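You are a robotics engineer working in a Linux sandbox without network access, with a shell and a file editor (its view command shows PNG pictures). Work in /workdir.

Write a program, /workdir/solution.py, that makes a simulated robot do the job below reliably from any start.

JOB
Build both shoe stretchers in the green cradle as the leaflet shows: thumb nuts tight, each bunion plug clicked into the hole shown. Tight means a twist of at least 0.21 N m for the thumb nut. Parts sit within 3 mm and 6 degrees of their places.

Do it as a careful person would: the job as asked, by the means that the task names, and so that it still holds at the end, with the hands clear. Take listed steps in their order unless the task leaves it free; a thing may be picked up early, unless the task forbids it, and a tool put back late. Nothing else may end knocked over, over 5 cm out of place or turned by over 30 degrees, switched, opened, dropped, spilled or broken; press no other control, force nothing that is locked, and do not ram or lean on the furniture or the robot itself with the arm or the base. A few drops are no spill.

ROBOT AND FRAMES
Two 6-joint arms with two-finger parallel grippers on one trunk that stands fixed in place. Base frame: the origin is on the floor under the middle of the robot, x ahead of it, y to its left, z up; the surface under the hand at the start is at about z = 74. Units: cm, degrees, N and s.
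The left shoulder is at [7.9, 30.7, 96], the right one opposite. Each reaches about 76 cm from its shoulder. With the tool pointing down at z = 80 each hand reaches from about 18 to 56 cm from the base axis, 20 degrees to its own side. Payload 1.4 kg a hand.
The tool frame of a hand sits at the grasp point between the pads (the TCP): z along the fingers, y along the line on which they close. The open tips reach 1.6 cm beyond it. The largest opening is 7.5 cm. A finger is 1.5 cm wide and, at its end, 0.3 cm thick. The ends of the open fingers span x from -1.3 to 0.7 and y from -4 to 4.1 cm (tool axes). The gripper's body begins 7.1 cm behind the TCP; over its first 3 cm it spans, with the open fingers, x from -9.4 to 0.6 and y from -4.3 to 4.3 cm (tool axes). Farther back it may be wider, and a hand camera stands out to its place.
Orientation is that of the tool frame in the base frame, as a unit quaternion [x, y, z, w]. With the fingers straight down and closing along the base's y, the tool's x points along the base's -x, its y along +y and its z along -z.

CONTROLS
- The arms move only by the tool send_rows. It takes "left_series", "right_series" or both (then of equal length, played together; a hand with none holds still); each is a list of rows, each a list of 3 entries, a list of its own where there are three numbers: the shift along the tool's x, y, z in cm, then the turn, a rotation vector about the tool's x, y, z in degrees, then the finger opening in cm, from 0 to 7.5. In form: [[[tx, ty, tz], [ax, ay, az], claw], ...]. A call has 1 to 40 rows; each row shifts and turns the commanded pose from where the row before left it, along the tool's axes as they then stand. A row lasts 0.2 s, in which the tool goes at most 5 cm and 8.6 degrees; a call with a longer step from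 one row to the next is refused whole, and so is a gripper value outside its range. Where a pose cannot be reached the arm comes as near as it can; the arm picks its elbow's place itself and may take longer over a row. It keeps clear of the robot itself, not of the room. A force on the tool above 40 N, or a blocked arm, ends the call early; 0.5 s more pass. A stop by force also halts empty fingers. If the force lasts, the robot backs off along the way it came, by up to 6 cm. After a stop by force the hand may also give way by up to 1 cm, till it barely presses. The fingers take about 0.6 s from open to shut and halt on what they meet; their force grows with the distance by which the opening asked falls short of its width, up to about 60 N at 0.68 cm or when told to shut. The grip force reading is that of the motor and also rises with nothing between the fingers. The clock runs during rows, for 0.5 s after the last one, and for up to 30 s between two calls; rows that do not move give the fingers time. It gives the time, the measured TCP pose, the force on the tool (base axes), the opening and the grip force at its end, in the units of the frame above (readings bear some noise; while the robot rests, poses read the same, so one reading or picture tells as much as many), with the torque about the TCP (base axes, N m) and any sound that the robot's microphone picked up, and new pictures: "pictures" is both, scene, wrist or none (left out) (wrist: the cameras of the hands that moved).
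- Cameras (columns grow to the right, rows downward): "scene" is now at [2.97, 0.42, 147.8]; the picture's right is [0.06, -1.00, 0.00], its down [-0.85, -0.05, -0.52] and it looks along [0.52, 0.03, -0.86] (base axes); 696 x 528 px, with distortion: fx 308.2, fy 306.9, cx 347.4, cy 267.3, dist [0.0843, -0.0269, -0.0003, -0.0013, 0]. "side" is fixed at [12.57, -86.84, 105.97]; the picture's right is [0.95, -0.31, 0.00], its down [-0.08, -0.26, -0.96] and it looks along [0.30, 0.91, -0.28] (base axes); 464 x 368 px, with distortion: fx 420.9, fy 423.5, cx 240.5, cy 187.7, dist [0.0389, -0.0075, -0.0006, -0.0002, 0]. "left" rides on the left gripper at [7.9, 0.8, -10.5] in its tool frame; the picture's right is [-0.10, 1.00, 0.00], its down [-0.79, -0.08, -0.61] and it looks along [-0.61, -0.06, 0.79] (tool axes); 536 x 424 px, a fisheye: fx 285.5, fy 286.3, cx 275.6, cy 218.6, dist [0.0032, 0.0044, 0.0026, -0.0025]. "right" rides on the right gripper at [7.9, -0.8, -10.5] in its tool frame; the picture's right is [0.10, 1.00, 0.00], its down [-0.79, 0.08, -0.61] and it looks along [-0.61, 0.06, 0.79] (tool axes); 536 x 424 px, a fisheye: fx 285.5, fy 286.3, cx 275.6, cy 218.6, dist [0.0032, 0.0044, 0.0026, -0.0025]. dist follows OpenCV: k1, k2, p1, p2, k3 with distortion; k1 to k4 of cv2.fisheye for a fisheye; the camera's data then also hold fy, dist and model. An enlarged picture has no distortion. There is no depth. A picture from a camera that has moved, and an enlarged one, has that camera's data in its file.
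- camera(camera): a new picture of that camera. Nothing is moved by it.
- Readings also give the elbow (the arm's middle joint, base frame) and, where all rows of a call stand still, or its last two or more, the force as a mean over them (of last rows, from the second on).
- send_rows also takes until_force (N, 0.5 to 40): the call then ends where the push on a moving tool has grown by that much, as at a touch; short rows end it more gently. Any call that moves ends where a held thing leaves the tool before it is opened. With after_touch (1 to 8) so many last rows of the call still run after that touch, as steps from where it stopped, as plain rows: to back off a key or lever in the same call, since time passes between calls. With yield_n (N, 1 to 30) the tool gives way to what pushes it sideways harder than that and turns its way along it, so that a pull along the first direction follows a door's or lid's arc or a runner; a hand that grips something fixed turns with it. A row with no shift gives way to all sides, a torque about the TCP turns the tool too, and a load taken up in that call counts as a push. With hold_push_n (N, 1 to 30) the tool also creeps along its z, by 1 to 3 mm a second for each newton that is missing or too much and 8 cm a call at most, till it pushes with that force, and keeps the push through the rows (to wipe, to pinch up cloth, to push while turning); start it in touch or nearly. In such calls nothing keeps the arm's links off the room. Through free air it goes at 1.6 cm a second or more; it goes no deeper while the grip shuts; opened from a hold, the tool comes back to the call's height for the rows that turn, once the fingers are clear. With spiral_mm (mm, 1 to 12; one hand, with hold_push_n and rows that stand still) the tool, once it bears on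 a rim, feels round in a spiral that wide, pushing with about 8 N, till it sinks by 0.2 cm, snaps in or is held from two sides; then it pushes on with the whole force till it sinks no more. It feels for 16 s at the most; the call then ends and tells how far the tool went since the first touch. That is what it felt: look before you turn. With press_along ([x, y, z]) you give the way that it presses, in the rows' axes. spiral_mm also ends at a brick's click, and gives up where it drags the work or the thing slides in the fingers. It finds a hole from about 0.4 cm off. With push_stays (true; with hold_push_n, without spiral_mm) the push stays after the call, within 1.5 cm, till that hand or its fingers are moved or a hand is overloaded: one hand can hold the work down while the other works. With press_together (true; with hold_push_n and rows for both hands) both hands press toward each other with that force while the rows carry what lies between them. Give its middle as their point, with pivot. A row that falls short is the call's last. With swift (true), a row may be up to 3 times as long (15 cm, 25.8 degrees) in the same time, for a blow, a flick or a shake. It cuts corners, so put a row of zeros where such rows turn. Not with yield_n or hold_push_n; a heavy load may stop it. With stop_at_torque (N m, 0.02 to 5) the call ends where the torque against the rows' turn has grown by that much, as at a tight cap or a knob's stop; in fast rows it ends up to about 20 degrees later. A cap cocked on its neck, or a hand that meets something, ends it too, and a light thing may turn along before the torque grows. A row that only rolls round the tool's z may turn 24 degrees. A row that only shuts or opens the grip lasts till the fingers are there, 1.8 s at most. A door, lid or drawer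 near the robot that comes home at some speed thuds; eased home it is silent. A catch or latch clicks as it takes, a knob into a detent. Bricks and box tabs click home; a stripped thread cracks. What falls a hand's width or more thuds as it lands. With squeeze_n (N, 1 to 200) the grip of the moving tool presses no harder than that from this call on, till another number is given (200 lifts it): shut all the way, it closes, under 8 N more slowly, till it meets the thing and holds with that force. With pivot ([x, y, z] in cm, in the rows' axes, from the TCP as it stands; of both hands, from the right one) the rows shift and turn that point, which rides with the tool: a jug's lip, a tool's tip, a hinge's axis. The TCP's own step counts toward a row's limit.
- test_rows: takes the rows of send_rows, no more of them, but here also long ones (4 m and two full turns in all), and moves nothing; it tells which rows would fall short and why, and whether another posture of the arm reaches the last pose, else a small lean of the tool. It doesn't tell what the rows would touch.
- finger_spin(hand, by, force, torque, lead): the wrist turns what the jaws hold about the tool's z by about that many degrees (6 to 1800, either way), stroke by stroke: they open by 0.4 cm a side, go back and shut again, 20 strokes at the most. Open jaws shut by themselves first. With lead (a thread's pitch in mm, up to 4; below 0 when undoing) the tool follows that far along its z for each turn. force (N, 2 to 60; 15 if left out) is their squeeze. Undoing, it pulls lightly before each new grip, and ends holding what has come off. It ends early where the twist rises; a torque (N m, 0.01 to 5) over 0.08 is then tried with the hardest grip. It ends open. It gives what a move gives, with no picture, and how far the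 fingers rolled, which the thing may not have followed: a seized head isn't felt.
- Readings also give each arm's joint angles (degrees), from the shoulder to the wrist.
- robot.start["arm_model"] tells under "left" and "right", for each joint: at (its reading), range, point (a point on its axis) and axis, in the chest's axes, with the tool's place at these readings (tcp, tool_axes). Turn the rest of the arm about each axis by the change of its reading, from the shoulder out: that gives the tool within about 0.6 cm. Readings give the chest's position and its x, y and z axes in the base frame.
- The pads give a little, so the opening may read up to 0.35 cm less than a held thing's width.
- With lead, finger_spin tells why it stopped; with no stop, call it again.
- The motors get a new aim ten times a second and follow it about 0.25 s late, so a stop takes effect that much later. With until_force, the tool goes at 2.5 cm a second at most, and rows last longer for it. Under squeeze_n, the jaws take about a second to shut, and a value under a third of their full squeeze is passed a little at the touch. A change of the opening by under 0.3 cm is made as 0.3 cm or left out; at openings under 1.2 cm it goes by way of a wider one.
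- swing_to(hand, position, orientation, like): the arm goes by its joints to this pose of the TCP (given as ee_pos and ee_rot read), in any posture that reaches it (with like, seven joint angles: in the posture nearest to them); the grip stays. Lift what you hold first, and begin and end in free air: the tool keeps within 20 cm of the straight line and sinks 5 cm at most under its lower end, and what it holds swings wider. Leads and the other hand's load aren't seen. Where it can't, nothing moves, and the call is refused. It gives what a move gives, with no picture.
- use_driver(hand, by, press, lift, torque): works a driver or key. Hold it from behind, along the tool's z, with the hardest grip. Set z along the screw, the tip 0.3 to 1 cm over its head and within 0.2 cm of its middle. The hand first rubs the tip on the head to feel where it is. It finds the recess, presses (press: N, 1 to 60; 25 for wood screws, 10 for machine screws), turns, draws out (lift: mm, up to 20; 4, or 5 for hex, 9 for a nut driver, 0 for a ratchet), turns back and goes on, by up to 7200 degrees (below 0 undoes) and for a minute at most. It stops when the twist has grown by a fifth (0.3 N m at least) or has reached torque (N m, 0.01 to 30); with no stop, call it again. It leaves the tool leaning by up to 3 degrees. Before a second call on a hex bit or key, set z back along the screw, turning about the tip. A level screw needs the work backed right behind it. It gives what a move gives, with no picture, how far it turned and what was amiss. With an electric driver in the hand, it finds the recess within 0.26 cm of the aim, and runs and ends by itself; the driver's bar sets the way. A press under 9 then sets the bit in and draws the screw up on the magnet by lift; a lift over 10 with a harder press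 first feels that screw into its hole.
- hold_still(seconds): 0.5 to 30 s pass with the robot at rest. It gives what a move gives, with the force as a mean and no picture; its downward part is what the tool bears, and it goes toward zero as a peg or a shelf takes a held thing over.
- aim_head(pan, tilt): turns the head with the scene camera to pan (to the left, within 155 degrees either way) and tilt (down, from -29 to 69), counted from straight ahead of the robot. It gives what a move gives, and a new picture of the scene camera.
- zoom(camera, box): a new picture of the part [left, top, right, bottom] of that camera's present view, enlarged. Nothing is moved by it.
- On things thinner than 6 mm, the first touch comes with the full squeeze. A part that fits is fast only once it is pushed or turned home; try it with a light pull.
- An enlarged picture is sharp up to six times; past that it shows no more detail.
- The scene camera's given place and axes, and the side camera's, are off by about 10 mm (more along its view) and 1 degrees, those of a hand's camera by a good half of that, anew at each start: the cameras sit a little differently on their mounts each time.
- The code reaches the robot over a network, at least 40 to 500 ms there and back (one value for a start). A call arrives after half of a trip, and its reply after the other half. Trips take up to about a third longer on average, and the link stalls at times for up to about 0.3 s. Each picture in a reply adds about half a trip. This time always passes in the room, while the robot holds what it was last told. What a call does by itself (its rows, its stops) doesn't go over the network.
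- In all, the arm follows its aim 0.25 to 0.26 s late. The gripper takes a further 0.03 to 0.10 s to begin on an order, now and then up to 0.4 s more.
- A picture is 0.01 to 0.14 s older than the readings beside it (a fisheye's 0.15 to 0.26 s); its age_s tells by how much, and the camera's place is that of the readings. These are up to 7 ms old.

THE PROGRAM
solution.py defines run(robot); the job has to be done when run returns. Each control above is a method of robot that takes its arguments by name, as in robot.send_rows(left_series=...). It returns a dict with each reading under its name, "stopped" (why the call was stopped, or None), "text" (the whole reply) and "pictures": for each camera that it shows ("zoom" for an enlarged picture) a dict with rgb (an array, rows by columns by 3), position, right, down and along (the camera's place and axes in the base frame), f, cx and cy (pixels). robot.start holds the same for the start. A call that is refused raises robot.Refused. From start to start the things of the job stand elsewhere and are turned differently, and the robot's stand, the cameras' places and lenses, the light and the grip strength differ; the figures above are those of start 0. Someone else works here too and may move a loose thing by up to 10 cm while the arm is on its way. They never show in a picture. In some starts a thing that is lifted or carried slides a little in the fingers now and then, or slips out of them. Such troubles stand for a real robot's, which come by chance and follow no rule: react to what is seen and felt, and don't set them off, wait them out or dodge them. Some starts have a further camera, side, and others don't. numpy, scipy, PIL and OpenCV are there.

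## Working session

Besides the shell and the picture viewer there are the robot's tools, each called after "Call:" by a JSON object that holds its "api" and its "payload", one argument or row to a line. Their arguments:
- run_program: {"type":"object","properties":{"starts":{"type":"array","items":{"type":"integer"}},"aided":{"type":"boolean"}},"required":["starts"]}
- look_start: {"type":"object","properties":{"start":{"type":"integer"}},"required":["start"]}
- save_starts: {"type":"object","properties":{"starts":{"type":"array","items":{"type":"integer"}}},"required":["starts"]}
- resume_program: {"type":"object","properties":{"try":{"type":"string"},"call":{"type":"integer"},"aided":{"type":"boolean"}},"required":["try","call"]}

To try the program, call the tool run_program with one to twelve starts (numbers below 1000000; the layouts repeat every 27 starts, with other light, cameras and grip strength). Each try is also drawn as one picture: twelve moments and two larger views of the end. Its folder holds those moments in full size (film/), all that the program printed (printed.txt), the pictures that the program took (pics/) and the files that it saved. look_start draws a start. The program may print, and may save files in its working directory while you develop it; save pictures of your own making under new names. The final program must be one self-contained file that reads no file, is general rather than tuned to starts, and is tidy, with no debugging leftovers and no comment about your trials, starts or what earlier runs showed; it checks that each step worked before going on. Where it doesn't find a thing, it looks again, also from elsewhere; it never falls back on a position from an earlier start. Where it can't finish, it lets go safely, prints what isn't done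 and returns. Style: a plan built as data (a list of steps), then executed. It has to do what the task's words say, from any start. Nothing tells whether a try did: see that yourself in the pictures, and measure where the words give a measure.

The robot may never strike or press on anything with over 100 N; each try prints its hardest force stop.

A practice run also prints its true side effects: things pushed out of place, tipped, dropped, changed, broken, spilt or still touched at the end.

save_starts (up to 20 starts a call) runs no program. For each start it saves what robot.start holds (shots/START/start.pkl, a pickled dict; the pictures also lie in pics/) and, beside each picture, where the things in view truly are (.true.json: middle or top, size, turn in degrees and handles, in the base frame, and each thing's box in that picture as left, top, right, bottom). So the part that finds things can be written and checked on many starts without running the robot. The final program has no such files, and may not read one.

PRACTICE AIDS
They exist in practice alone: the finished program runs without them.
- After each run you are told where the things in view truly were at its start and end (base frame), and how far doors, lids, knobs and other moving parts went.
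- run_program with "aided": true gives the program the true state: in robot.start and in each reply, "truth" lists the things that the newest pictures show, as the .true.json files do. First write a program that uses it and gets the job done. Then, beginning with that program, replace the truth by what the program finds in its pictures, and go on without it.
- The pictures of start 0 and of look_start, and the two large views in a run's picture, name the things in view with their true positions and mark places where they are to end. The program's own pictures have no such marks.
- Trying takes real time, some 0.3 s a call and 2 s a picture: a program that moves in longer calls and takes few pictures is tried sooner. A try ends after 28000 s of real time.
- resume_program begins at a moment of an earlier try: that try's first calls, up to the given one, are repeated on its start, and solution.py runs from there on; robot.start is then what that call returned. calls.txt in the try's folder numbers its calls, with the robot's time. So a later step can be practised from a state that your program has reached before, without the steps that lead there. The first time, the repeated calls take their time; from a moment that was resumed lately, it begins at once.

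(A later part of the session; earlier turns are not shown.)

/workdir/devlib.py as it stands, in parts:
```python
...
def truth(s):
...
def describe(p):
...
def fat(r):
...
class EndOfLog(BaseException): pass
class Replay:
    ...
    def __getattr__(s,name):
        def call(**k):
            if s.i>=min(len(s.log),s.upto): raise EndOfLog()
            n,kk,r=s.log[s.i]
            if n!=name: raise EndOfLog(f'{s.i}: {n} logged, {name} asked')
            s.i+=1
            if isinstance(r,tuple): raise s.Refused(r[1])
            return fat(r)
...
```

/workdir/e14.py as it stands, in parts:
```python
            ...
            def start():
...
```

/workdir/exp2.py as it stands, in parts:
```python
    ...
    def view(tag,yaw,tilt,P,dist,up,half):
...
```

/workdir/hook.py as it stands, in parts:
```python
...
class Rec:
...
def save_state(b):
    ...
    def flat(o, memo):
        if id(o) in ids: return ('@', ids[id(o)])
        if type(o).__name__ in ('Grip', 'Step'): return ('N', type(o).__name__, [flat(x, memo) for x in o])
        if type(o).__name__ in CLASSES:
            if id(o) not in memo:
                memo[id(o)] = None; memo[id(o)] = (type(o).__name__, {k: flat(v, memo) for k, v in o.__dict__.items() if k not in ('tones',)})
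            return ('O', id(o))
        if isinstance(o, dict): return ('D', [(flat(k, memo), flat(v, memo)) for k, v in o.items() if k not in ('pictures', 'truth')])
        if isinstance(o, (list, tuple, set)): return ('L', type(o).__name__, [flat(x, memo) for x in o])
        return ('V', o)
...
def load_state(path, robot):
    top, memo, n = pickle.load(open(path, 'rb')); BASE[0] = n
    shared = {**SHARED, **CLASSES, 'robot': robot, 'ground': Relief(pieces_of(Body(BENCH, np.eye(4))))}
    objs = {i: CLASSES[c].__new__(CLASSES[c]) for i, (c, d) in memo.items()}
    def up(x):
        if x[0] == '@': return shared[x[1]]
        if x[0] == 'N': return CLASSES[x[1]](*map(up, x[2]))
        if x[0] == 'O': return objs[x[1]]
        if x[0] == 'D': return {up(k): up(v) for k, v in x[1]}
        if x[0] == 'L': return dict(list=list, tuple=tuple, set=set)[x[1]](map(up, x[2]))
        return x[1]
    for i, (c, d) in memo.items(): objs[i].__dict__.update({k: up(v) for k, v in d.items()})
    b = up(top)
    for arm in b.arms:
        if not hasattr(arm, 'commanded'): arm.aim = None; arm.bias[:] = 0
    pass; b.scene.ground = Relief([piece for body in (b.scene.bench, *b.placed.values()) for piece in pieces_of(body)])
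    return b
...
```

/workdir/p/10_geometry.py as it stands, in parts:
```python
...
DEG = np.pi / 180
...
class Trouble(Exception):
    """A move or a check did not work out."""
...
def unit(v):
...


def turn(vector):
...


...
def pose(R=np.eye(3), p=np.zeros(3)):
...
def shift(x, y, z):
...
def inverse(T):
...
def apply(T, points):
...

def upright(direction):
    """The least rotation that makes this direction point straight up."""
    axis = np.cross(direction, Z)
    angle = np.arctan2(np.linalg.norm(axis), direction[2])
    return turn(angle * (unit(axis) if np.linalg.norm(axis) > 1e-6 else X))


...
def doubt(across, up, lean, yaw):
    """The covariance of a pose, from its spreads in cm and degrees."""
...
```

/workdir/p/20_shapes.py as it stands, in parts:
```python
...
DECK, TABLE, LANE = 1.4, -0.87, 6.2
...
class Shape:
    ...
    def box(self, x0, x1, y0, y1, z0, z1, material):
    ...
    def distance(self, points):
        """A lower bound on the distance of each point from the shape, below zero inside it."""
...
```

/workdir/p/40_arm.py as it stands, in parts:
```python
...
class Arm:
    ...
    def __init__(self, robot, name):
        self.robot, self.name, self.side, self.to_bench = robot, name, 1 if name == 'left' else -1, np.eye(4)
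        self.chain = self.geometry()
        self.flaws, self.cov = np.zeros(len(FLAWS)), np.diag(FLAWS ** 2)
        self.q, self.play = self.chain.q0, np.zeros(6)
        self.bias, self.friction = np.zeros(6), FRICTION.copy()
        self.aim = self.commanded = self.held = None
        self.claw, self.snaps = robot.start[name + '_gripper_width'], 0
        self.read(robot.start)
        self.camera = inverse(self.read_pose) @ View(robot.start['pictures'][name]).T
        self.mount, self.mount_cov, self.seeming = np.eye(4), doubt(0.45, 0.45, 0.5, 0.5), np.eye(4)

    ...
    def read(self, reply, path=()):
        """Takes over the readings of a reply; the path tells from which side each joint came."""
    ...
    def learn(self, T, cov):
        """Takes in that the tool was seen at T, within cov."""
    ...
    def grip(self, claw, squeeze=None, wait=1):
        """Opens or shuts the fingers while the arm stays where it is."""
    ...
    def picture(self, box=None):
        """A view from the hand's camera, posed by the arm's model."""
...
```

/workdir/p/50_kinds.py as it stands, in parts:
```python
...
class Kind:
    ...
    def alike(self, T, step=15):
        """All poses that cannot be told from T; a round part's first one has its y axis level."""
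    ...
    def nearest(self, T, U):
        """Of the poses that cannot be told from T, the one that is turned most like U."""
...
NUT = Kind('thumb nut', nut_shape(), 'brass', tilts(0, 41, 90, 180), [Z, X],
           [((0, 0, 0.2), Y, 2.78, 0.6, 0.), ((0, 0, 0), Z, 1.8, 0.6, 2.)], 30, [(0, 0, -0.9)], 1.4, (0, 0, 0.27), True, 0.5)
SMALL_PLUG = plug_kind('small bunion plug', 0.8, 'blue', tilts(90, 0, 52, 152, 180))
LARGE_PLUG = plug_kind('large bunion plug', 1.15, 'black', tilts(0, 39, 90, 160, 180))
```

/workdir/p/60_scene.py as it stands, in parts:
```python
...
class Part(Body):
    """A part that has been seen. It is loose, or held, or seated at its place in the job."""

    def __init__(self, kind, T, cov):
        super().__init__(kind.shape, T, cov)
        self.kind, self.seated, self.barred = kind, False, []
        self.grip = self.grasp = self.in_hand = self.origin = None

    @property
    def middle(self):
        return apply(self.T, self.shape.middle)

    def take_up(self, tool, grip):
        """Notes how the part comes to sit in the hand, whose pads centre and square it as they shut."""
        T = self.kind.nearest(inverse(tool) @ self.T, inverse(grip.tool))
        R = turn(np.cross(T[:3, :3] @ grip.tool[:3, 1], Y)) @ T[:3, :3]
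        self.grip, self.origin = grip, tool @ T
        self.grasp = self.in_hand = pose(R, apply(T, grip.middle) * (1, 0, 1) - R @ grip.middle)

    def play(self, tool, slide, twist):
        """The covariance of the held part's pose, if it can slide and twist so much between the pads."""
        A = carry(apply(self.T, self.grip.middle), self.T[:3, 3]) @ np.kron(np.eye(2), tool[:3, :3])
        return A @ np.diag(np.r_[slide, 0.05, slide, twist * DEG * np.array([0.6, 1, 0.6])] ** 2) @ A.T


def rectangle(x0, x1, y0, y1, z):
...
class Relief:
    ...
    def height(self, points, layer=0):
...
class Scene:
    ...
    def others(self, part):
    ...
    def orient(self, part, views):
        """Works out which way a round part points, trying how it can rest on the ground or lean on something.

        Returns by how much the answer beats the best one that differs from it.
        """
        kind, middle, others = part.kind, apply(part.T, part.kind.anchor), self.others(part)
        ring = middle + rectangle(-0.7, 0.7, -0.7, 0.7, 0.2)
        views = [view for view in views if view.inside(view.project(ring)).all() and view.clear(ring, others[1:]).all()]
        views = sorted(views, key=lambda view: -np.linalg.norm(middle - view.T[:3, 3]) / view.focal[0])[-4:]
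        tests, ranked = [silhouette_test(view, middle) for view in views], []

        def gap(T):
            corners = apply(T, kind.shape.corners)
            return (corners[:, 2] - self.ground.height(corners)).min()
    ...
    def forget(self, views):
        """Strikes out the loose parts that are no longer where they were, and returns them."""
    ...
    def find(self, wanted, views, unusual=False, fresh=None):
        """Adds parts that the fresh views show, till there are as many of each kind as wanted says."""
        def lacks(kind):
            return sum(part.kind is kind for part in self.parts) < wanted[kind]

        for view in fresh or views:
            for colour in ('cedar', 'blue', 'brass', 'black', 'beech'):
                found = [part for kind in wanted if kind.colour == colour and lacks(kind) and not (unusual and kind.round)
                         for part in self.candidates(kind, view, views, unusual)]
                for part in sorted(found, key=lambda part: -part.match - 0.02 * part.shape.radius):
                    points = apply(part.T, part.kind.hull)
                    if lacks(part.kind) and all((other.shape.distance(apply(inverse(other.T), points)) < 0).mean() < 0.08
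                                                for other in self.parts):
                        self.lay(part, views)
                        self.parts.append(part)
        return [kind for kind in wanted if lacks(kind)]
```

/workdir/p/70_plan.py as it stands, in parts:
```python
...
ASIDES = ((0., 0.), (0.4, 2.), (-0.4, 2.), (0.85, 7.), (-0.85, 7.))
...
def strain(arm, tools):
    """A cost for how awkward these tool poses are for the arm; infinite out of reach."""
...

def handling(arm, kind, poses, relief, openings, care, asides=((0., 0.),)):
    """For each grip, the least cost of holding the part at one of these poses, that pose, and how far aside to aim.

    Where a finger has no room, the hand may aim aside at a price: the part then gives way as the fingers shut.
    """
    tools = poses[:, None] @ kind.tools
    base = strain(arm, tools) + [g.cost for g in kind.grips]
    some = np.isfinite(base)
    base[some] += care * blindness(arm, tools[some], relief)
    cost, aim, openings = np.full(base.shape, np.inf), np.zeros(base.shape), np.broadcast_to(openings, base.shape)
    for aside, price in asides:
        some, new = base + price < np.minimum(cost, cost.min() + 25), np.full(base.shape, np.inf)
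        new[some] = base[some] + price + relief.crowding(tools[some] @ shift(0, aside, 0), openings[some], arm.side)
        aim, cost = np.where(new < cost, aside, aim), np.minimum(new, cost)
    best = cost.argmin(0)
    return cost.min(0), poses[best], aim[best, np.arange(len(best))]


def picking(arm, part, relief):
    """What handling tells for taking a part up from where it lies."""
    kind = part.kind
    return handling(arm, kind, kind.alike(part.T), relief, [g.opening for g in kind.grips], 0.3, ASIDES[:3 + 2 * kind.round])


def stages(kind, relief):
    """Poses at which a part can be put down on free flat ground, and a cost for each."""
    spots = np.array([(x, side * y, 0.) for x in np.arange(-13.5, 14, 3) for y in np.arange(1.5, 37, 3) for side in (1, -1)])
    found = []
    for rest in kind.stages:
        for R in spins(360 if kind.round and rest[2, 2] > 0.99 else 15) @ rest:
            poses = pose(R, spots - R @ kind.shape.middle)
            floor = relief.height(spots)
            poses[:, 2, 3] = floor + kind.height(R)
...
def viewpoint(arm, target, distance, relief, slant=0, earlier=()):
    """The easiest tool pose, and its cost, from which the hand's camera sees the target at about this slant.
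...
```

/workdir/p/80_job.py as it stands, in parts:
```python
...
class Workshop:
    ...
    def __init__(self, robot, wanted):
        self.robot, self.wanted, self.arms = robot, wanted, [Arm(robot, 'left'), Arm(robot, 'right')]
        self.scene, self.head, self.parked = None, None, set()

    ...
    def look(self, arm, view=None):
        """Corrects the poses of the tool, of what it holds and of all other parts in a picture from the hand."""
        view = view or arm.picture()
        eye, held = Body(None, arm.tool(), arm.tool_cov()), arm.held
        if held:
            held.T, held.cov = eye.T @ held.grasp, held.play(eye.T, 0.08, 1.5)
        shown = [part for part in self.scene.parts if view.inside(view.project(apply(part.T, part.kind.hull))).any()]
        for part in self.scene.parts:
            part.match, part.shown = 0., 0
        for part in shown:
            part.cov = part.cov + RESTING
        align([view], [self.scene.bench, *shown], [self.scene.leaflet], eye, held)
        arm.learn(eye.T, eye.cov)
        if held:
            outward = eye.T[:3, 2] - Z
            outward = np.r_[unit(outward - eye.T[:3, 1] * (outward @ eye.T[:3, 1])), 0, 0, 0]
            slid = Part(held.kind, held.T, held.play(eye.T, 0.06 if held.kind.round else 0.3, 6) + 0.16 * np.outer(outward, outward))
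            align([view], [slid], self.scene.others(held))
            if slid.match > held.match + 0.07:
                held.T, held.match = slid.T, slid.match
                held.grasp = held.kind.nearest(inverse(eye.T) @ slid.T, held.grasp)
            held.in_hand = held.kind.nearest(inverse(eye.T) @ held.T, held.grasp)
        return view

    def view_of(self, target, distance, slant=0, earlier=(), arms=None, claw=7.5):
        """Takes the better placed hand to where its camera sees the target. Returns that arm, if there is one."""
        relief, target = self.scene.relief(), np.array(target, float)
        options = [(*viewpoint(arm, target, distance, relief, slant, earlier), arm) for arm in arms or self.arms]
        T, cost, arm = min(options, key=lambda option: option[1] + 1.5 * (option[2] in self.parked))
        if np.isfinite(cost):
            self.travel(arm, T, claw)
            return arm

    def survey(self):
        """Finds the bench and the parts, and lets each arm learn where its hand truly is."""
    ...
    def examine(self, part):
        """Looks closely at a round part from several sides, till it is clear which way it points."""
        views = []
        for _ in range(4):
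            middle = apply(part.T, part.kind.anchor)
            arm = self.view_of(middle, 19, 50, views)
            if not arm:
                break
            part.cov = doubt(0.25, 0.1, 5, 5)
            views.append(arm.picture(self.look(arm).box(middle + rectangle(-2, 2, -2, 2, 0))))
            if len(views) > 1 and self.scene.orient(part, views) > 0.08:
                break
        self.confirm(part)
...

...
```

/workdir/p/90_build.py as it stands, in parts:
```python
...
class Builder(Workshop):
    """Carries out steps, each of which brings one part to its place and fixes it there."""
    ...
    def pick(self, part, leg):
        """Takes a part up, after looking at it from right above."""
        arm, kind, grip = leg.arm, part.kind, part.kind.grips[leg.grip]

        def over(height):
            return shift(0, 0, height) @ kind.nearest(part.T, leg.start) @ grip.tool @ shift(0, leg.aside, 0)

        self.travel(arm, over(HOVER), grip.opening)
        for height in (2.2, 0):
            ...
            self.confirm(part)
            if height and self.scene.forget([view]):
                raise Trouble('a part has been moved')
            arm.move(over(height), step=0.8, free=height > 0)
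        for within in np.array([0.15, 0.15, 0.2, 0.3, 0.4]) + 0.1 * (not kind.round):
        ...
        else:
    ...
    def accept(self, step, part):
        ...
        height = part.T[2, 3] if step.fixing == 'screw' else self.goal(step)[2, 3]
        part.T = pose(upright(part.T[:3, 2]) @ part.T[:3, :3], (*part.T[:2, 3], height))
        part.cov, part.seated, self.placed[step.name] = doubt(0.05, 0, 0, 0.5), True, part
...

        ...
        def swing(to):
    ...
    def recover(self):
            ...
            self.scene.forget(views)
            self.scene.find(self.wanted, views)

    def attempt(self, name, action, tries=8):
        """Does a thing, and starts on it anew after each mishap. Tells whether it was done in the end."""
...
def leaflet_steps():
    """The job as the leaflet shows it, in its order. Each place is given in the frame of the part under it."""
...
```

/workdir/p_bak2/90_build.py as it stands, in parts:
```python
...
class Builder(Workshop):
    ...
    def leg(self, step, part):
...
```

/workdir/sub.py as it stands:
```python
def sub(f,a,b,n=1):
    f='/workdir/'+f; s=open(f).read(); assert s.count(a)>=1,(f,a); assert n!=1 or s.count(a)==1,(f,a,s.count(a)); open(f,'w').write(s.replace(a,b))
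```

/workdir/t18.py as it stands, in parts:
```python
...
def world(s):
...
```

View /workdir/runs/039_start16/film.png

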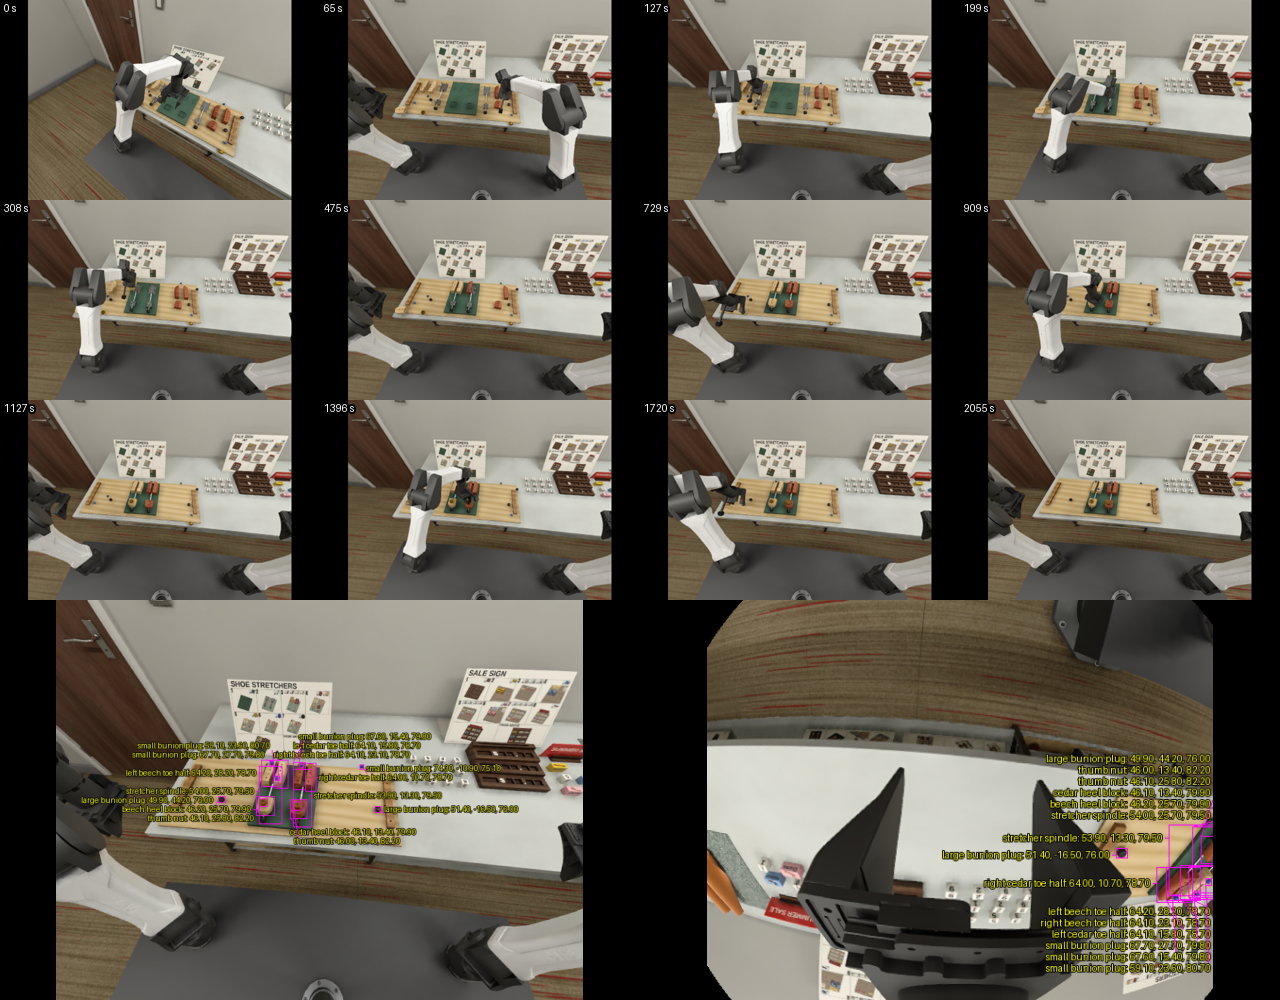

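```bash
cd /workdir && cat t18.py; echo ----; cat t25.py; for r in runs/039*; do echo $r $(stat -c '%y' $r/st/[45]?.pkl | head -1 | cut -c12-19) $(stat -c '%y' $r/dev.txt | cut -c12-19); done; cat > u3.py <<'E'
from devlib import *
for s in range(17):
    T,o=truth(s); out=[]
    for t in T:
        if 'plug' in t['name'] or 'nut' in t['name']:
            c=np.array(t['centre']); d=min(np.hypot(c[0]-7.9,c[1]-k*30.7) for k in (1,-1))
            if d>58: out.append(f"{t['name'][:5]} d{d:.1f} {np.round(c-o,1)}")
    print(s,o[:2],len(T),' | '.join(out))
E
python3 u3.py
```

```text
exec(open('devlib.py').read())
class R: pass
steps=leaflet_steps()
seen=set()
def world(s):
    T,o=truth(s)
    r=R(); r.start=pickle.load(open(f'shots/{s}/start.pkl','rb'))
    arms=[Arm(r,'left'),Arm(r,'right')]; tb=shift(*-o)
    for a in arms: a.refer_to(tb)
    return T,o,arms,Scene(tb)
if __name__=='__main__':
  for s in range(17):
    T,o,arms,sc=world(s); key=tuple(np.round(o,1))
    if key in seen: continue
    seen.add(key); print(s,o[:2],end=' ')
    placed={}; out=[]
    for st in steps:
        goal=placed[st.base].T@st.place if st.base else st.place
        k=st.kind
        if st.fixing=='press':
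            rel=sc.relief(); w=np.array([g.width for g in k.grips])
            c=np.array([handling(arm,k,k.alike(shift(0,0,k.slide)@goal),rel,w+RELEASE,1.)[0] for arm in arms]).min(0)
            lean=np.array([np.arctan2(-g.tool[2,0],-g.tool[2,2])/DEG if abs(g.tool[2,1])<.1 else np.nan for g in k.grips])
            out.append('/'.join(f"{c[np.abs(lean-l)<1].min():.1f}" for l in (-45,-40,-35,0,55,60)))
        placed[st.name]=p=Part(k,goal,None); sc.parts.append(p)
    print('  '.join(out))
----
exec(open('t18.py').read().split("if __name__")[0])
KS={'small bunion plug':SMALL_PLUG,'large bunion plug':LARGE_PLUG,'thumb nut':NUT}
for s in map(int,sys.argv[1:]):
    T,o,arms,sc=world(s)
    sc.find_leaflet(View(arms[0].robot.start['pictures']['scene'],shift(*-o)))
    placed={}
    for st in steps[:10]:
        placed[st.name]=p=Part(st.kind,placed[st.base].T@st.place if st.base else st.place,None); sc.parts.append(p)
    t0=time.time(); rel=sc.relief(); print('start',s,o,'relief',round(time.time()-t0,2))
    for t in T:
        if t['name'] in KS:
            k=KS[t['name']]; c=np.array(t['centre'])-o
            st=[x for x in steps if x.kind is k][0]; goal=placed[st.base].T@st.place
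            R_=turn((t['yaw'])*DEG*Z)@turn(t['tilt']*DEG*Y); P=Part(k,pose(R_,c-R_@k.shape.middle),None)
            t0=time.time()
            try: L=plan(arms,P,k.alike(shift(0,0,k.slide)@goal),rel); r=f'{L.price:.1f} {L.final} {L.arm.name}'
            except Trouble as e: r=str(e)
            print(f"  {t['name'][:5]}({c[0]:.1f},{c[1]:.1f},{c[2]:.1f}) t{t['tilt']:.0f}",r,f'{time.time()-t0:.1f}s')
runs/039_start0 07:24:49 07:50:41
runs/039_start13 07:24:52 08:18:24
runs/039_start14 07:24:51 08:00:37
runs/039_start16 07:24:59 08:12:36
0 [50.5  4.5] 16 small d62.8 [20.1 23.   0.2]
1 [50.5  9.5] 16 small d60.5 [17.9 21.   0.8]
2 [50.5 14.5] 16 
3 [40.5  9.5] 16 
4 [50.5 19.5] 16 thumb d65.5 [ 19.  -28.    0.1]
5 [45.5 14.5] 16 
6 [50.5 19.5] 16 thumb d59.9 [ 6.5 45.5  0.5]
7 [50.5 24.5] 16 thumb d64.0 [ 18.8 -37.    0.4] | small d65.3 [16.9 33.1  0.8] | small d65.0 [ 17.2 -19.4   0.8]
8 [45.5 19.5] 16 small d59.3 [14.  40.4  0.8]
9 [40.5 19.5] 16 
10 [50.5  4.5] 16 small d60.8 [ 17.6 -43.5   0.8]
11 [50.5 14.5] 16 small d64.1 [ 17.2 -22.1   0.8]
12 [55.5 14.5] 16 
13 [50.5 19.5] 16 thumb d62.9 [18.8 24.9  0.4] | small d58.2 [ 15.4 -45.3  -0.1]
14 [45.5 19.5] 16 small d67.1 [ 25.5 -27.4  -0.1]
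15 [40.5  4.5] 16 
16 [55.5 19.5] 16 small d69.3 [ 18.8 -30.4   0.2]
```

```bash
cd /workdir && (python3 t25.py 16 14 4 7 11 0 13 6 > /tmp/a.txt & python3 t25.py 1 2 3 5 8 9 10 12 15 > /tmp/b.txt; wait); cat /tmp/a.txt /tmp/b.txt | awk '/start/ || /neither|found/ || ($(NF-3)+0>17)'
```

```text
start 16 [55.5 19.5 74.9] relief 0.05
  small(18.8,-30.4,0.2) t180 59.7 False right 11.7s
start 14 [45.5 19.5 74.9] relief 0.06
  small(10.4,43.5,0.8) t90 22.7 False left 11.5s
  small(25.5,-27.4,-0.1) t90 41.2 False right 10.7s
start 4 [50.5 19.5 74.9] relief 0.06
  small(-14.1,45.0,-0.1) t90 23.3 False left 14.8s
start 7 [50.5 24.5 74.9] relief 0.03
  thumb(18.8,-37.0,0.4) t53 neither hand can get at the thumb nut 0.2s
  small(16.9,33.1,0.8) t90 23.0 False left 9.2s
  small(17.2,-19.4,0.8) t90 25.4 False left 11.0s
  large(3.2,-43.9,1.1) t0 20.2 True left 10.3s
start 11 [50.5 14.5 74.9] relief 0.05
  small(-0.9,-43.1,0.8) t90 33.2 False right 17.2s
  small(17.2,-22.1,0.8) t90 19.3 False right 8.6s
start 0 [50.5  4.5 74.9] relief 0.05
  small(20.1,23.0,0.2) t154 32.7 False left 19.3s
  small(-3.8,-45.3,-0.1) t90 17.2 False right 9.7s
  large(-13.3,-38.8,1.1) t0 22.6 False right 11.3s
start 13 [50.5 19.5 74.9] relief 0.03
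  thumb(18.8,24.9,0.4) t55 neither hand can get at the thumb nut 0.4s
  small(15.4,-45.3,-0.1) t90 25.7 False right 14.1s
start 6 [50.5 19.5 74.9] relief 0.05
  small(-18.8,26.7,-0.1) t90 19.1 False left 14.9s
start 1 [50.5  9.5 74.9] relief 0.08
  small(17.9,21.0,0.8) t90 22.0 False left 11.8s
  small(10.4,43.2,0.8) t90 30.4 False left 13.4s
  large(14.2,-43.5,1.1) t0 26.1 False right 12.8s
start 2 [50.5 14.5 74.9] relief 0.03
  small(-10.0,45.2,-0.1) t90 20.1 False left 13.6s
  large(0.6,-43.1,1.1) t0 21.3 False right 11.1s
start 3 [40.5  9.5 74.9] relief 0.05
  small(10.3,43.6,0.8) t90 17.8 False left 14.5s
  small(12.9,-40.0,0.8) t90 18.1 False right 9.8s
start 5 [45.5 14.5 74.9] relief 0.06
  small(12.4,40.8,0.8) t90 18.3 False left 10.1s
start 8 [45.5 19.5 74.9] relief 0.05
  large(7.2,-37.3,1.1) t90 24.6 False right 11.0s
start 9 [40.5 19.5 74.9] relief 0.06
  small(-19.5,27.7,-0.1) t90 19.0 False left 19.1s
start 10 [50.5  4.5 74.9] relief 0.09
  small(10.4,43.6,0.8) t90 22.3 False left 13.1s
  small(13.6,38.8,0.8) t90 22.7 False left 11.7s
  small(17.6,-43.5,0.8) t90 19.9 False right 8.8s
  large(-10.8,-34.5,1.1) t0 20.3 True left 10.6s
start 12 [55.5 14.5 74.9] relief 0.04
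  small(4.6,-45.0,-0.1) t90 29.6 False right 13.9s
start 15 [40.5  4.5 74.9] relief 0.03
```

```bash
cd /workdir && cat > /tmp/ed.py <<'E'
from sub import sub
sub('p/40_arm.py','''self.claw, self.snaps = robot.start[name + '_gripper_width'], 0''','''self.claw, self.snaps = 7.5, 0''')
sub('p/60_scene.py','''    def take_up(self, tool, grip):
        """Notes how the part comes to sit in the hand, whose pads centre and square it as they shut."""
        T = self.kind.nearest(inverse(tool) @ self.T, inverse(grip.tool))
        R = turn(np.cross(T[:3, :3] @ grip.tool[:3, 1], Y)) @ T[:3, :3]
''','''    @property
    def anchor(self):
        return apply(self.T, self.kind.anchor)

    def repeats(self, other, view):
        """Whether this part overlaps another, or is that one taken to be at another distance from the camera."""
        eye = view.T[:3, 3]
        if self.kind.colour == other.kind.colour and np.linalg.norm(np.cross(other.anchor - eye, unit(self.anchor - eye))) < 1.1:
            return True
        return (other.shape.distance(apply(inverse(other.T) @ self.T, self.kind.hull)) < 0).mean() > 0.08

    def take_up(self, tool, grip):
        """Notes how the part comes to sit in the hand, whose pads centre and square it as they shut."""
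        T = self.kind.nearest(inverse(tool) @ self.T, inverse(grip.tool))
        R = swing(T[:3, :3] @ grip.tool[:3, 1], Y) @ T[:3, :3]
''')
sub('p/10_geometry.py','''def upright(direction):
    """The least rotation that makes this direction point straight up."""
    axis = np.cross(direction, Z)
    angle = np.arctan2(np.linalg.norm(axis), direction[2])
''','''def swing(direction, to=Z):
    """The least rotation that makes a direction point another way, or straight up."""
    axis = np.cross(direction, to)
    angle = np.arctan2(np.linalg.norm(axis), direction @ to)
''')
sub('p/60_scene.py','''                    points = apply(part.T, part.kind.hull)
                    if lacks(part.kind) and all((other.shape.distance(apply(inverse(other.T), points)) < 0).mean() < 0.08
                                                for other in self.parts):
''','''                    if lacks(part.kind) and not any(part.repeats(other, view) for other in self.parts):
''')
sub('p/60_scene.py','''kind, middle, others = part.kind, apply(part.T, part.kind.anchor), self.others(part)''','''kind, middle, others = part.kind, part.anchor, self.others(part)''')
sub('p/70_plan.py','''def handling(arm, kind, poses, relief, openings, care, asides=((0., 0.),)):''','''def handling(arm, kind, poses, relief, openings, care, asides=((0., 0.),), tolls=0):''')
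sub('p/70_plan.py','''    base = strain(arm, tools) + [g.cost for g in kind.grips]
''','''    base = strain(arm, tools) + [g.cost for g in kind.grips] + np.reshape(tolls, (-1, 1))
''')
sub('p/70_plan.py','''    """What handling tells for taking a part up from where it lies."""
    kind = part.kind
    return handling(arm, kind, kind.alike(part.T), relief, [g.opening for g in kind.grips], 0.3, ASIDES[:3 + 2 * kind.round])
''','''    """What handling tells for taking a part up from where it lies.

    A round part that is hard to get at may be taken askew, at a price: it swings round as the fingers shut.
    """
    kind, pivot = part.kind, shift(*part.anchor)
    for skews in np.zeros(1), np.arange(-45, 46, 15):
        poses = (pivot @ pose(turn(skews[:, None] * DEG * Z)) @ inverse(pivot))[:, None] @ kind.alike(part.T)
        found = handling(arm, kind, np.concatenate(poses), relief, [g.opening for g in kind.grips], 0.3,
                         ASIDES[:3 + 2 * kind.round], np.repeat(np.abs(skews) / 4, poses.shape[1]))
        if not kind.round or found[0].min() < 12:
            break
    return found
''')
sub('p/80_job.py','''self.scene, self.head, self.parked = None, None, set()''','''self.scene, self.head, self.parked, self.close_views = None, None, set(), []''')
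sub('p/80_job.py','''        arm.learn(eye.T, eye.cov)
''','''        arm.learn(eye.T, eye.cov)
        self.close_views = [] if held else [view]
''')
sub('p/80_job.py','''        self.scene.find(self.wanted, views)
        for arm in self.arms:
            for x, y''','''        self.scene.find({kind: count for kind, count in self.wanted.items() if not kind.round}, views)
        for arm in self.arms:
            for x, y''')
sub('p/80_job.py','''            middle = apply(part.T, part.kind.anchor)
            arm = self.view_of(middle, 19, 50, views)
            if not arm:
                break
            part.cov = doubt(0.25, 0.1, 5, 5)
            views.append(arm.picture(self.look(arm).box(middle + rectangle(-2, 2, -2, 2, 0))))
''','''            arm = self.view_of(part.anchor, 19, 50, views)
            if not arm:
                break
            part.cov = doubt(0.25, 0.1, 5, 5)
            views.append(arm.picture(self.look(arm).box(part.anchor + rectangle(-2, 2, -2, 2, 0))))
''')
sub('p/80_job.py','''        """Takes the better placed hand to where its camera sees the target. Returns that arm, if there is one."""
        relief, target = self.scene.relief(), np.array(target, float)
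        options = [(*viewpoint(arm, target, distance, relief, slant, earlier), arm) for arm in arms or self.arms]
        T, cost, arm = min(options, key=lambda option: option[1] + 1.5 * (option[2] in self.parked))
        if np.isfinite(cost):
''','''        """Takes the better placed hand to where its camera sees the target, from farther off if need be.

        Returns that arm, if there is one.
        """
        relief, target, options = self.scene.relief(), np.array(target, float), []
        for arm in arms or self.arms:
            for farther in (0, 5, 10, 16):
                T, cost = viewpoint(arm, target, distance + farther, relief, slant, earlier)
                options.append((cost + farther + 1.5 * (arm in self.parked), T, arm))
        cost, T, arm = min(options, key=lambda option: option[0])
        if np.isfinite(cost):
''')
sub('p/90_build.py','''        arm, kind, grip = leg.arm, part.kind, part.kind.grips[leg.grip]

        def over(height):
            return shift(0, 0, height) @ kind.nearest(part.T, leg.start) @ grip.tool @ shift(0, leg.aside, 0)
''','''        arm, kind, grip = leg.arm, part.kind, part.kind.grips[leg.grip]
        tool = inverse(kind.nearest(part.T, leg.start)) @ leg.start @ grip.tool @ shift(0, leg.aside, 0)

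        def over(height):
            return shift(0, 0, height) @ kind.nearest(part.T, leg.start) @ tool
''')
sub('p/90_build.py','''            if height and self.scene.forget([view]):
                raise Trouble('a part has been moved')
''','''            gone = self.scene.forget([view]) if height else []
            if gone:
                self.scene.find(self.wanted, [view])
                crowding = self.scene.relief(part).crowding(over(0.3)[None], grip.opening, arm.side)
                if np.isinf(crowding) or part in gone or not all(other.kind.round for other in gone):
                    raise Trouble('a part has been moved')
''')
sub('p/90_build.py','''            self.scene.find(self.wanted, views)

    def attempt''','''            self.scene.find(self.wanted, views + self.close_views)

    def attempt''')
E
PYTHONPATH=. python3 /tmp/ed.py; sed -i 's/upright(/swing(/g' p/*.py; grep -n "swing" p/*.py | cut -c1-150
```

```text
p/10_geometry.py:75:def swing(direction, to=Z):
p/40_arm.py:162:        self.read(self.robot.swing_to(hand=self.name, position=T[:3, 3].tolist(), like=np.insert(self.aim / DEG, 2, 0).tolist(),
p/50_kinds.py:45:        self.rests, self.stages = [[swing(unit(np.array(up, float))) for up in ups] for ups in (rests, stages)]
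p/60_scene.py:38:        R = swing(T[:3, :3] @ grip.tool[:3, 1], Y) @ T[:3, :3]
p/60_scene.py:211:        flat = swing(R @ up) @ R
p/60_scene.py:245:        leaning = [swing(np.array(up)) for up in tilts(20, 55, 90, 125, 160)]
p/70_plan.py:49:    A round part that is hard to get at may be taken askew, at a price: it swings round as the fingers shut.
p/90_build.py:176:        part.T = pose(swing(part.T[:3, 2]) @ part.T[:3, :3], (*part.T[:2, 3], height))
p/90_build.py:208:        def swing(to):
p/90_build.py:234:                swing(1)
p/90_build.py:240:            swing(-1)
```

```bash
cd /workdir && sed -i -E 's/(def |\[|= |pose\()swing\((direction|unit|T\[|R @|np\.array|part\.T)/\1pointing(\2/' p/*.py && grep -n "swing(\|pointing(" p/*.py | cut -c1-120; cat > u4.py <<'E'
from devlib import *
def check(sc,s):
    T,o=truth(s); T=[t for t in T if 'plug' in t['name'] or 'nut' in t['name']]; bad=[]
    for p in sc.parts:
        if p.kind.round:
            d=min([np.linalg.norm(np.array(t['centre'])-o-p.middle) for t in T if t['name']==p.kind.name])
            if d>0.55: bad.append(f'{describe(p)} d{d:.1f}')
    miss=[(t['name'],np.array(t['centre'])-o) for t in T if not any(p.kind.name==t['name'] and np.linalg.norm(np.array(t['centre'])-o-p.middle)<0.55 for p in sc.parts)]
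    print(len(sc.parts),'parts; odd:',*bad,'\n   missed',miss)
for a in sys.argv[1:]:
    run,s=map(int,a.split(':')); R=Replay(run,s)
    if (run,s)==(39,14): del R.log[1:3]; R.log=R.log[:1]+R.log[1:]; print([x[0] for x in R.log[:16]])
    b=Builder(R,leaflet_steps()); b.feel_fingertips=lambda arm:None; t=time.time()
    try: b.survey()
    except EndOfLog as e: print('EOL',e); continue
    print(a,round(time.time()-t),'s',end=' '); check(b.scene,s)
E
(python3 u4.py 39:0 39:16 34:9 > /tmp/a.txt 2>&1 & python3 u4.py 39:14 39:13 36:16 > /tmp/b.txt 2>&1; wait); cat /tmp/a.txt /tmp/b.txt; ls runs | tail -22 | tr '\n' ' '
```

```text
p/10_geometry.py:75:def pointing(direction, to=Z):
p/50_kinds.py:45:        self.rests, self.stages = [[pointing(unit(np.array(up, float))) for up in ups] for ups in (rest
p/60_scene.py:38:        R = pointing(T[:3, :3] @ grip.tool[:3, 1], Y) @ T[:3, :3]
p/60_scene.py:211:        flat = pointing(R @ up) @ R
p/60_scene.py:245:        leaning = [pointing(np.array(up)) for up in tilts(20, 55, 90, 125, 160)]
p/90_build.py:176:        part.T = pose(pointing(part.T[:3, 2]) @ part.T[:3, :3], (*part.T[:2, 3], height))
p/90_build.py:208:        def swing(to):
p/90_build.py:234:                swing(1)
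p/90_build.py:240:            swing(-1)
39:0 49 s 17 parts; odd: large bunion p [ -9.99 -26.32   0.97] tilt  38.9 yaw   36.8 m 0.83 n 27 d12.9 
   missed []
39:16 47 s 17 parts; odd: large bunion p [ 12.14 -43.6    1.1 ] tilt   0.1 yaw  -42.5 m 0.83 n 23 d17.9 
   missed []
EOL 7: send_rows logged, swing_to asked
['swing_to', 'send_rows', 'send_rows', 'swing_to', 'send_rows', 'send_rows', 'swing_to', 'send_rows', 'swing_to', 'send_rows', 'aim_head', 'zoom', 'zoom', 'swing_to', 'send_rows', 'camera']
EOL 2: send_rows logged, swing_to asked
39:13 45 s 17 parts; odd: large bunion p [ 13.42 -40.21   1.1 ] tilt   0.0 yaw -125.4 m 0.81 n 22 d43.3 
   missed []
EOL 10: send_rows logged, swing_to asked
027_start0 028_start0 029_start0 029_start3 030_start0 030_start1 030_start5 030_start6 031_start0 032_start0 033_start0 034_start12 034_start9 035_start0 036_start12 036_start16 037_start12 038_start12 039_start0 039_start13 039_start14 039_start16 
```

```bash
cd /workdir && python3 - <<'E'
s=open('devlib.py').read()
s=s.replace("            if n!=name: raise EndOfLog(f'{s.i}: {n} logged, {name} asked')\n","            if n!=name and name=='swing_to': return next(fat(x[2]) for x in s.log[:s.i][::-1] if x[0] in('send_rows','swing_to'))\n            if n!=name and n=='swing_to': s.i+=1; n,kk,r=s.log[s.i]\n            if n!=name: raise EndOfLog(f'{s.i}: {n} logged, {name} asked')\n")
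open('devlib.py','w').write(s)
s=open('u4.py').read()
s=s.replace("del R.log[1:3]; R.log=R.log[:1]+R.log[1:]; print([x[0] for x in R.log[:16]])","del R.log[:6]")
open('u4.py','w').write(s)
E
cat > u5.py <<'E'
exec(open('t18.py').read().split("if __name__")[0])
# feasibility of picking far lying plugs / nuts
T,o,arms,sc=world(16); rel=sc.relief(); arm=arms[1]
for k,tilt in ((SMALL_PLUG,90),(SMALL_PLUG,52),(SMALL_PLUG,180),(NUT,90),(NUT,0),(LARGE_PLUG,39)):
  for x,y in ((16.5,-30),(19.3,-30.4),(19.3,-36),(19.3,-46),(22,-40)):
    out=[]; t0=time.time()
    for yaw in (0,45,90,135,180) if tilt%180 else (0,):
        R_=turn(yaw*DEG*Z)@turn(tilt*DEG*Y); z=(0 if x<17.8 else TABLE)+k.height(R_)
        P=Part(k,pose(R_,np.array([x,y,0])-(R_@k.anchor)*(1,1,0)+z*Z),None)
        out.append(picking(arm,P,rel)[0].min())
    print(k.name[:5],tilt,(x,y),'d',round(np.hypot(x+55.5-7.9,y+19.5+30.7),1),np.array(out).round(0),round(time.time()-t0,1))
E
(python3 u4.py 39:14 34:9 36:16 36:12 30:1 30:5 30:6 > /tmp/a.txt 2>&1 & python3 u5.py > /tmp/b.txt 2>&1; wait); cat /tmp/a.txt /tmp/b.txt
```

```text
Traceback (most recent call last):
  File "/workdir/u4.py", line 14, in <module>
    try: b.survey()
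         ~~~~~~~~^^
  File "/workdir/p/80_job.py", line 123, in survey
    self.park(arm)
    ~~~~~~~~~^^^^^
  File "/workdir/p/80_job.py", line 16, in park
    arm.reset()
    ~~~~~~~~~^^
  File "/workdir/p/40_arm.py", line 162, in reset
    self.read(self.robot.swing_to(hand=self.name, position=T[:3, 3].tolist(), like=np.insert(self.aim / DEG, 2, 0).tolist(),
              ~~~~~~~~~~~~~~~~~~~^^^^^^^^^^^^^^^^^^^^^^^^^^^^^^^^^^^^^^^^^^^^^^^^^^^^^^^^^^^^^^^^^^^^^^^^^^^^^^^^^^^^^^^^^^^
  File "/workdir/devlib.py", line 35, in call
    if n!=name and name=='swing_to': return next(fat(x[2]) for x in s.log[:s.i][::-1] if x[0] in('send_rows','swing_to'))
                                            ~~~~^^^^^^^^^^^^^^^^^^^^^^^^^^^^^^^^^^^^^^^^^^^^^^^^^^^^^^^^^^^^^^^^^^^^^^^^^
StopIteration
small 90 (16.5, -30) d 67.2 [14. 19. 20. 23. 14.] 3.9
small 90 (19.3, -30.4) d 69.8 [inf inf inf inf inf] 2.5
small 90 (19.3, -36) d 68.4 [30. 35. 42. 38. 30.] 3.4
small 90 (19.3, -46) d 67.0 [12. 20. 17. 24. 12.] 3.9
small 90 (22, -40) d 70.3 [40. 39. 55. inf 44.] 2.7
small 52 (16.5, -30) d 67.2 [12. 14. 19. 22. 11.] 1.8
small 52 (19.3, -30.4) d 69.8 [44. 48. 44. inf inf] 2.4
small 52 (19.3, -36) d 68.4 [28. 25. 31. 33. 22.] 2.8
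small 52 (19.3, -46) d 67.0 [ 9. 13. 24. 20.  9.] 1.7
small 52 (22, -40) d 70.3 [42. 31. 42. 46. 35.] 2.4
small 180 (16.5, -30) d 67.2 [12.] 0.1
small 180 (19.3, -30.4) d 69.8 [inf] 0.5
small 180 (19.3, -36) d 68.4 [27.] 0.8
small 180 (19.3, -46) d 67.0 [12.] 0.7
small 180 (22, -40) d 70.3 [inf] 0.5
thumb 90 (16.5, -30) d 67.2 [11. 14. 13. 19. 11.] 1.9
thumb 90 (19.3, -30.4) d 69.8 [35. 47. inf 37. 32.] 1.8
thumb 90 (19.3, -36) d 68.4 [22. 30. 42. 30. 23.] 2.3
thumb 90 (19.3, -46) d 67.0 [ 9. 15. 12. 18. 10.] 1.1
thumb 90 (22, -40) d 70.3 [36. 32. inf 33. 37.] 1.7
thumb 0 (16.5, -30) d 67.2 [12.] 0.0
thumb 0 (19.3, -30.4) d 69.8 [inf] 0.3
thumb 0 (19.3, -36) d 68.4 [inf] 0.3
thumb 0 (19.3, -46) d 67.0 [12.] 0.4
thumb 0 (22, -40) d 70.3 [inf] 0.3
large 39 (16.5, -30) d 67.2 [10. 12. 15. 21. 10.] 1.4
large 39 (19.3, -30.4) d 69.8 [39. 46. 37. 49. 33.] 2.5
large 39 (19.3, -36) d 68.4 [26. 25. 26. 35. 23.] 2.7
large 39 (19.3, -46) d 67.0 [11. 12. 19. 18.  8.] 1.4
large 39 (22, -40) d 70.3 [37. 26. 30. 29. 22.] 2.3
```

```bash
cd /workdir && cat > /tmp/ed.py <<'E'
from sub import sub
sub('p/70_plan.py','''    for skews in np.zeros(1), np.arange(-45, 46, 15):
        poses = (pivot @ pose(turn(skews[:, None] * DEG * Z)) @ inverse(pivot))[:, None] @ kind.alike(part.T)
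        found = handling(arm, kind, np.concatenate(poses), relief, [g.opening for g in kind.grips], 0.3,
                         ASIDES[:3 + 2 * kind.round], np.repeat(np.abs(skews) / 4, poses.shape[1]))
        if not kind.round or found[0].min() < 12:
            break
''','''    for roll, yaw, enough in ((0, 0, 12), (0, 45, 30), (30, 45, 0)):
        skews = np.array([(a, 0, b) for a in range(-roll, roll + 1, 15) for b in range(-yaw, yaw + 1, 15)])
        poses = (pivot @ pose(turn(skews * DEG)) @ inverse(pivot))[:, None] @ kind.alike(part.T)
        found = handling(arm, kind, np.concatenate(poses), relief, [g.opening for g in kind.grips], 0.3,
                         ASIDES[:3 + 2 * kind.round], np.repeat(np.linalg.norm(skews, axis=1) / 4, poses.shape[1]))
        if not kind.round or found[0].min() < enough or np.linalg.norm(part.anchor - arm.chain.points[1]) > 77:
            break
''')
E
PYTHONPATH=. python3 /tmp/ed.py; sed -i "s/if x\[0\] in('send_rows','swing_to'))/if x[0] in('send_rows','swing_to')) if s.i else s.start/" devlib.py
sed -i 's/for x,y in ((16.5,-30),(19.3,-30.4),(19.3,-36),(19.3,-46),(22,-40))/for x,y in ((18.8,-30.4),(19.3,-30.4),(19.3,-26),(23,-40))/' u5.py
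(python3 u4.py 39:14 34:9 36:16 36:12 30:1 30:5 30:6 > /tmp/a.txt 2>&1 & python3 u5.py > /tmp/b.txt 2>&1; wait); cat /tmp/a.txt /tmp/b.txt
```

```text
EOL 3: send_rows logged, aim_head asked
34:9 42 s 17 parts; odd: large bunion p [ 13.07 -40.48   1.1 ] tilt   0.1 yaw  -32.6 m 0.85 n 22 d29.1 
   missed []
36:16 43 s 17 parts; odd: large bunion p [ 12.13 -43.6    1.1 ] tilt   0.2 yaw  -39.1 m 0.82 n 23 d17.9 
   missed []
36:12 39 s 17 parts; odd: large bunion p [ 11.51 -42.54   0.96] tilt  21.6 yaw  -62.0 m 0.80 n 19 d26.0 
   missed []
30:1 43 s 17 parts; odd: large bunion p [ -9.35 -49.31   0.09] tilt  39.0 yaw   36.1 m 0.84 n 27 d24.3 
   missed []
30:5 38 s 17 parts; odd: large bunion p [ -6.51 -25.28   0.96] tilt  38.9 yaw   65.7 m 0.84 n 25 d11.7 
   missed []
30:6 41 s 17 parts; odd: large bunion p [ -8.62 -26.07   0.96] tilt  39.0 yaw  -66.4 m 0.84 n 36 d6.7 
   missed []
small 90 (18.8, -30.4) d 69.3 [inf inf 48. 55. 53.] 22.8
small 90 (19.3, -30.4) d 69.8 [46. 48. 50. 48. 47.] 18.0
small 90 (19.3, -26) d 71.1 [inf 55. inf inf inf] 17.5
small 90 (23, -40) d 71.3 [51. 49. 57. inf inf] 16.4
small 52 (18.8, -30.4) d 69.3 [36. 35. 40. 43. 34.] 19.7
small 52 (19.3, -30.4) d 69.8 [40. 48. 36. 40. 33.] 19.7
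small 52 (19.3, -26) d 71.1 [inf 49. 46. 50. inf] 15.9
small 52 (23, -40) d 71.3 [50. 39. 41. 47. 39.] 16.4
small 180 (18.8, -30.4) d 69.3 [30.] 3.8
small 180 (19.3, -30.4) d 69.8 [38.] 3.8
small 180 (19.3, -26) d 71.1 [46.] 3.5
small 180 (23, -40) d 71.3 [55.] 2.7
thumb 90 (18.8, -30.4) d 69.3 [36. 43. 37. 37. 37.] 13.1
thumb 90 (19.3, -30.4) d 69.8 [35. 42. 39. 37. 32.] 14.5
thumb 90 (19.3, -26) d 71.1 [45. 48. 52. inf 46.] 8.6
thumb 90 (23, -40) d 71.3 [43. 48. 44. 52. 44.] 8.4
thumb 0 (18.8, -30.4) d 69.3 [38.] 1.8
thumb 0 (19.3, -30.4) d 69.8 [48.] 2.1
thumb 0 (19.3, -26) d 71.1 [inf] 1.7
thumb 0 (23, -40) d 71.3 [inf] 1.6
large 39 (18.8, -30.4) d 69.3 [35. 34. 39. 35. 33.] 22.5
large 39 (19.3, -30.4) d 69.8 [39. 41. 37. 34. 33.] 17.0
large 39 (19.3, -26) d 71.1 [inf 48. 44. 51. 39.] 13.8
large 39 (23, -40) d 71.3 [inf inf 45. 38. 50.] 13.5
```

```bash
cd /workdir && python3 - <<'E'
s=open('hook.py').read()
s=s.replace("    pass; b.scene.ground","    b.__dict__.setdefault('close_views', []); b.scene.ground")
s=s.replace("if k not in ('tones',)})","if k not in ('tones', 'close_views')})")
open('hook.py','w').write(s)
E
echo "def run(robot): logged(robot, resume, '/workdir/runs/039_start16/st/938.pkl', 13)" > e17.py; ./mk e17.py; sed -n 936,940p runs/039_start16/calls.txt | cut -c1-150
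```

```text
936 2025.6 s send_rows
937 2028.0 s send_rows
938 2028.4 s camera
939 2030.4 s swing_to
940 2032.0 s send_rows
```

Call:
{"api": "resume_program", "payload": {
  "try": "039_start16",
  "call": 938
}}

```text
start 16: the program ran to its end; ended at 2206 s after 77 calls; force stops 0; side effects: none; picture: runs/040_start16/film.png
truly, at the start (base frame, cm): stretcher spindle middle [55.0, 38.0, 78.1], turned 0.0 degrees; left beech toe half middle [63.1, 53.9, 76.7], turned 0.0 degrees; right beech toe half middle [63.1, 46.2, 76.7], turned 0.0 degrees; beech heel block middle [38.7, 61.6, 76.3], turned -81.0 degrees; stretcher spindle middle [55.0, 1.0, 78.1], turned 0.0 degrees; left cedar toe half middle [63.1, -7.1, 76.7], turned 0.0 degrees; right cedar toe half middle [63.1, -14.8, 76.7], turned 0.0 degrees; cedar heel block middle [50.3, -8.3, 76.3], turned 173.0 degrees; thumb nut middle [38.6, 45.8, 75.8], turned 143.0 degrees; thumb nut middle [36.3, -17.3, 75.4], turned -90.0 degrees; small bunion plug middle [53.1, 47.8, 75.7], turned -2.0 degrees; small bunion plug middle [45.8, 55.6, 75.7], turned -38.0 degrees; small bunion plug middle [74.3, -10.9, 75.1], turned 152.0 degrees; small bunion plug middle [43.0, -18.0, 75.7], turned -117.0 degrees; large bunion plug middle [49.9, 44.2, 76.0], turned -114.0 degrees; large bunion plug middle [51.4, -16.5, 76.0], turned 2.0 degrees
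truly, at the end (base frame, cm): stretcher spindle middle [54.0, 25.7, 79.5], turned 0.0 degrees; left beech toe half middle [64.2, 28.2, 78.7], turned -2.0 degrees; right beech toe half middle [64.1, 23.1, 78.7], turned -1.0 degrees; beech heel block middle [46.2, 25.7, 79.9], turned -1.0 degrees; stretcher spindle middle [53.9, 13.3, 79.5], turned 0.0 degrees; left cedar toe half middle [64.1, 15.8, 78.7], turned 0.0 degrees; right cedar toe half middle [64.0, 10.7, 78.7], turned 0.0 degrees; cedar heel block middle [46.1, 13.4, 79.9], turned -1.0 degrees; thumb nut middle [46.1, 25.8, 82.2], turned 141.0 degrees; thumb nut middle [46.0, 13.4, 82.2], turned -154.0 degrees; small bunion plug middle [67.7, 27.7, 79.8], turned 138.0 degrees; small bunion plug middle [67.6, 15.4, 79.8], turned 175.0 degrees; small bunion plug middle [75.7, -9.8, 75.1], turned 116.0 degrees; small bunion plug middle [59.1, 23.6, 80.7], turned -113.0 degrees; large bunion plug middle [49.9, 44.2, 76.0], turned -114.0 degrees; large bunion plug middle [51.4, -16.5, 76.0], turned 2.0 degrees
small bunion plug in the right cedar toe half: the fingers missed the small bunion plug
small bunion plug in the right cedar toe half: neither hand can get at the small bunion plug
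small bunion plug in the right cedar toe half: neither hand can get at the small bunion plug
small bunion plug in the right cedar toe half: the right arm does not reach that far
```

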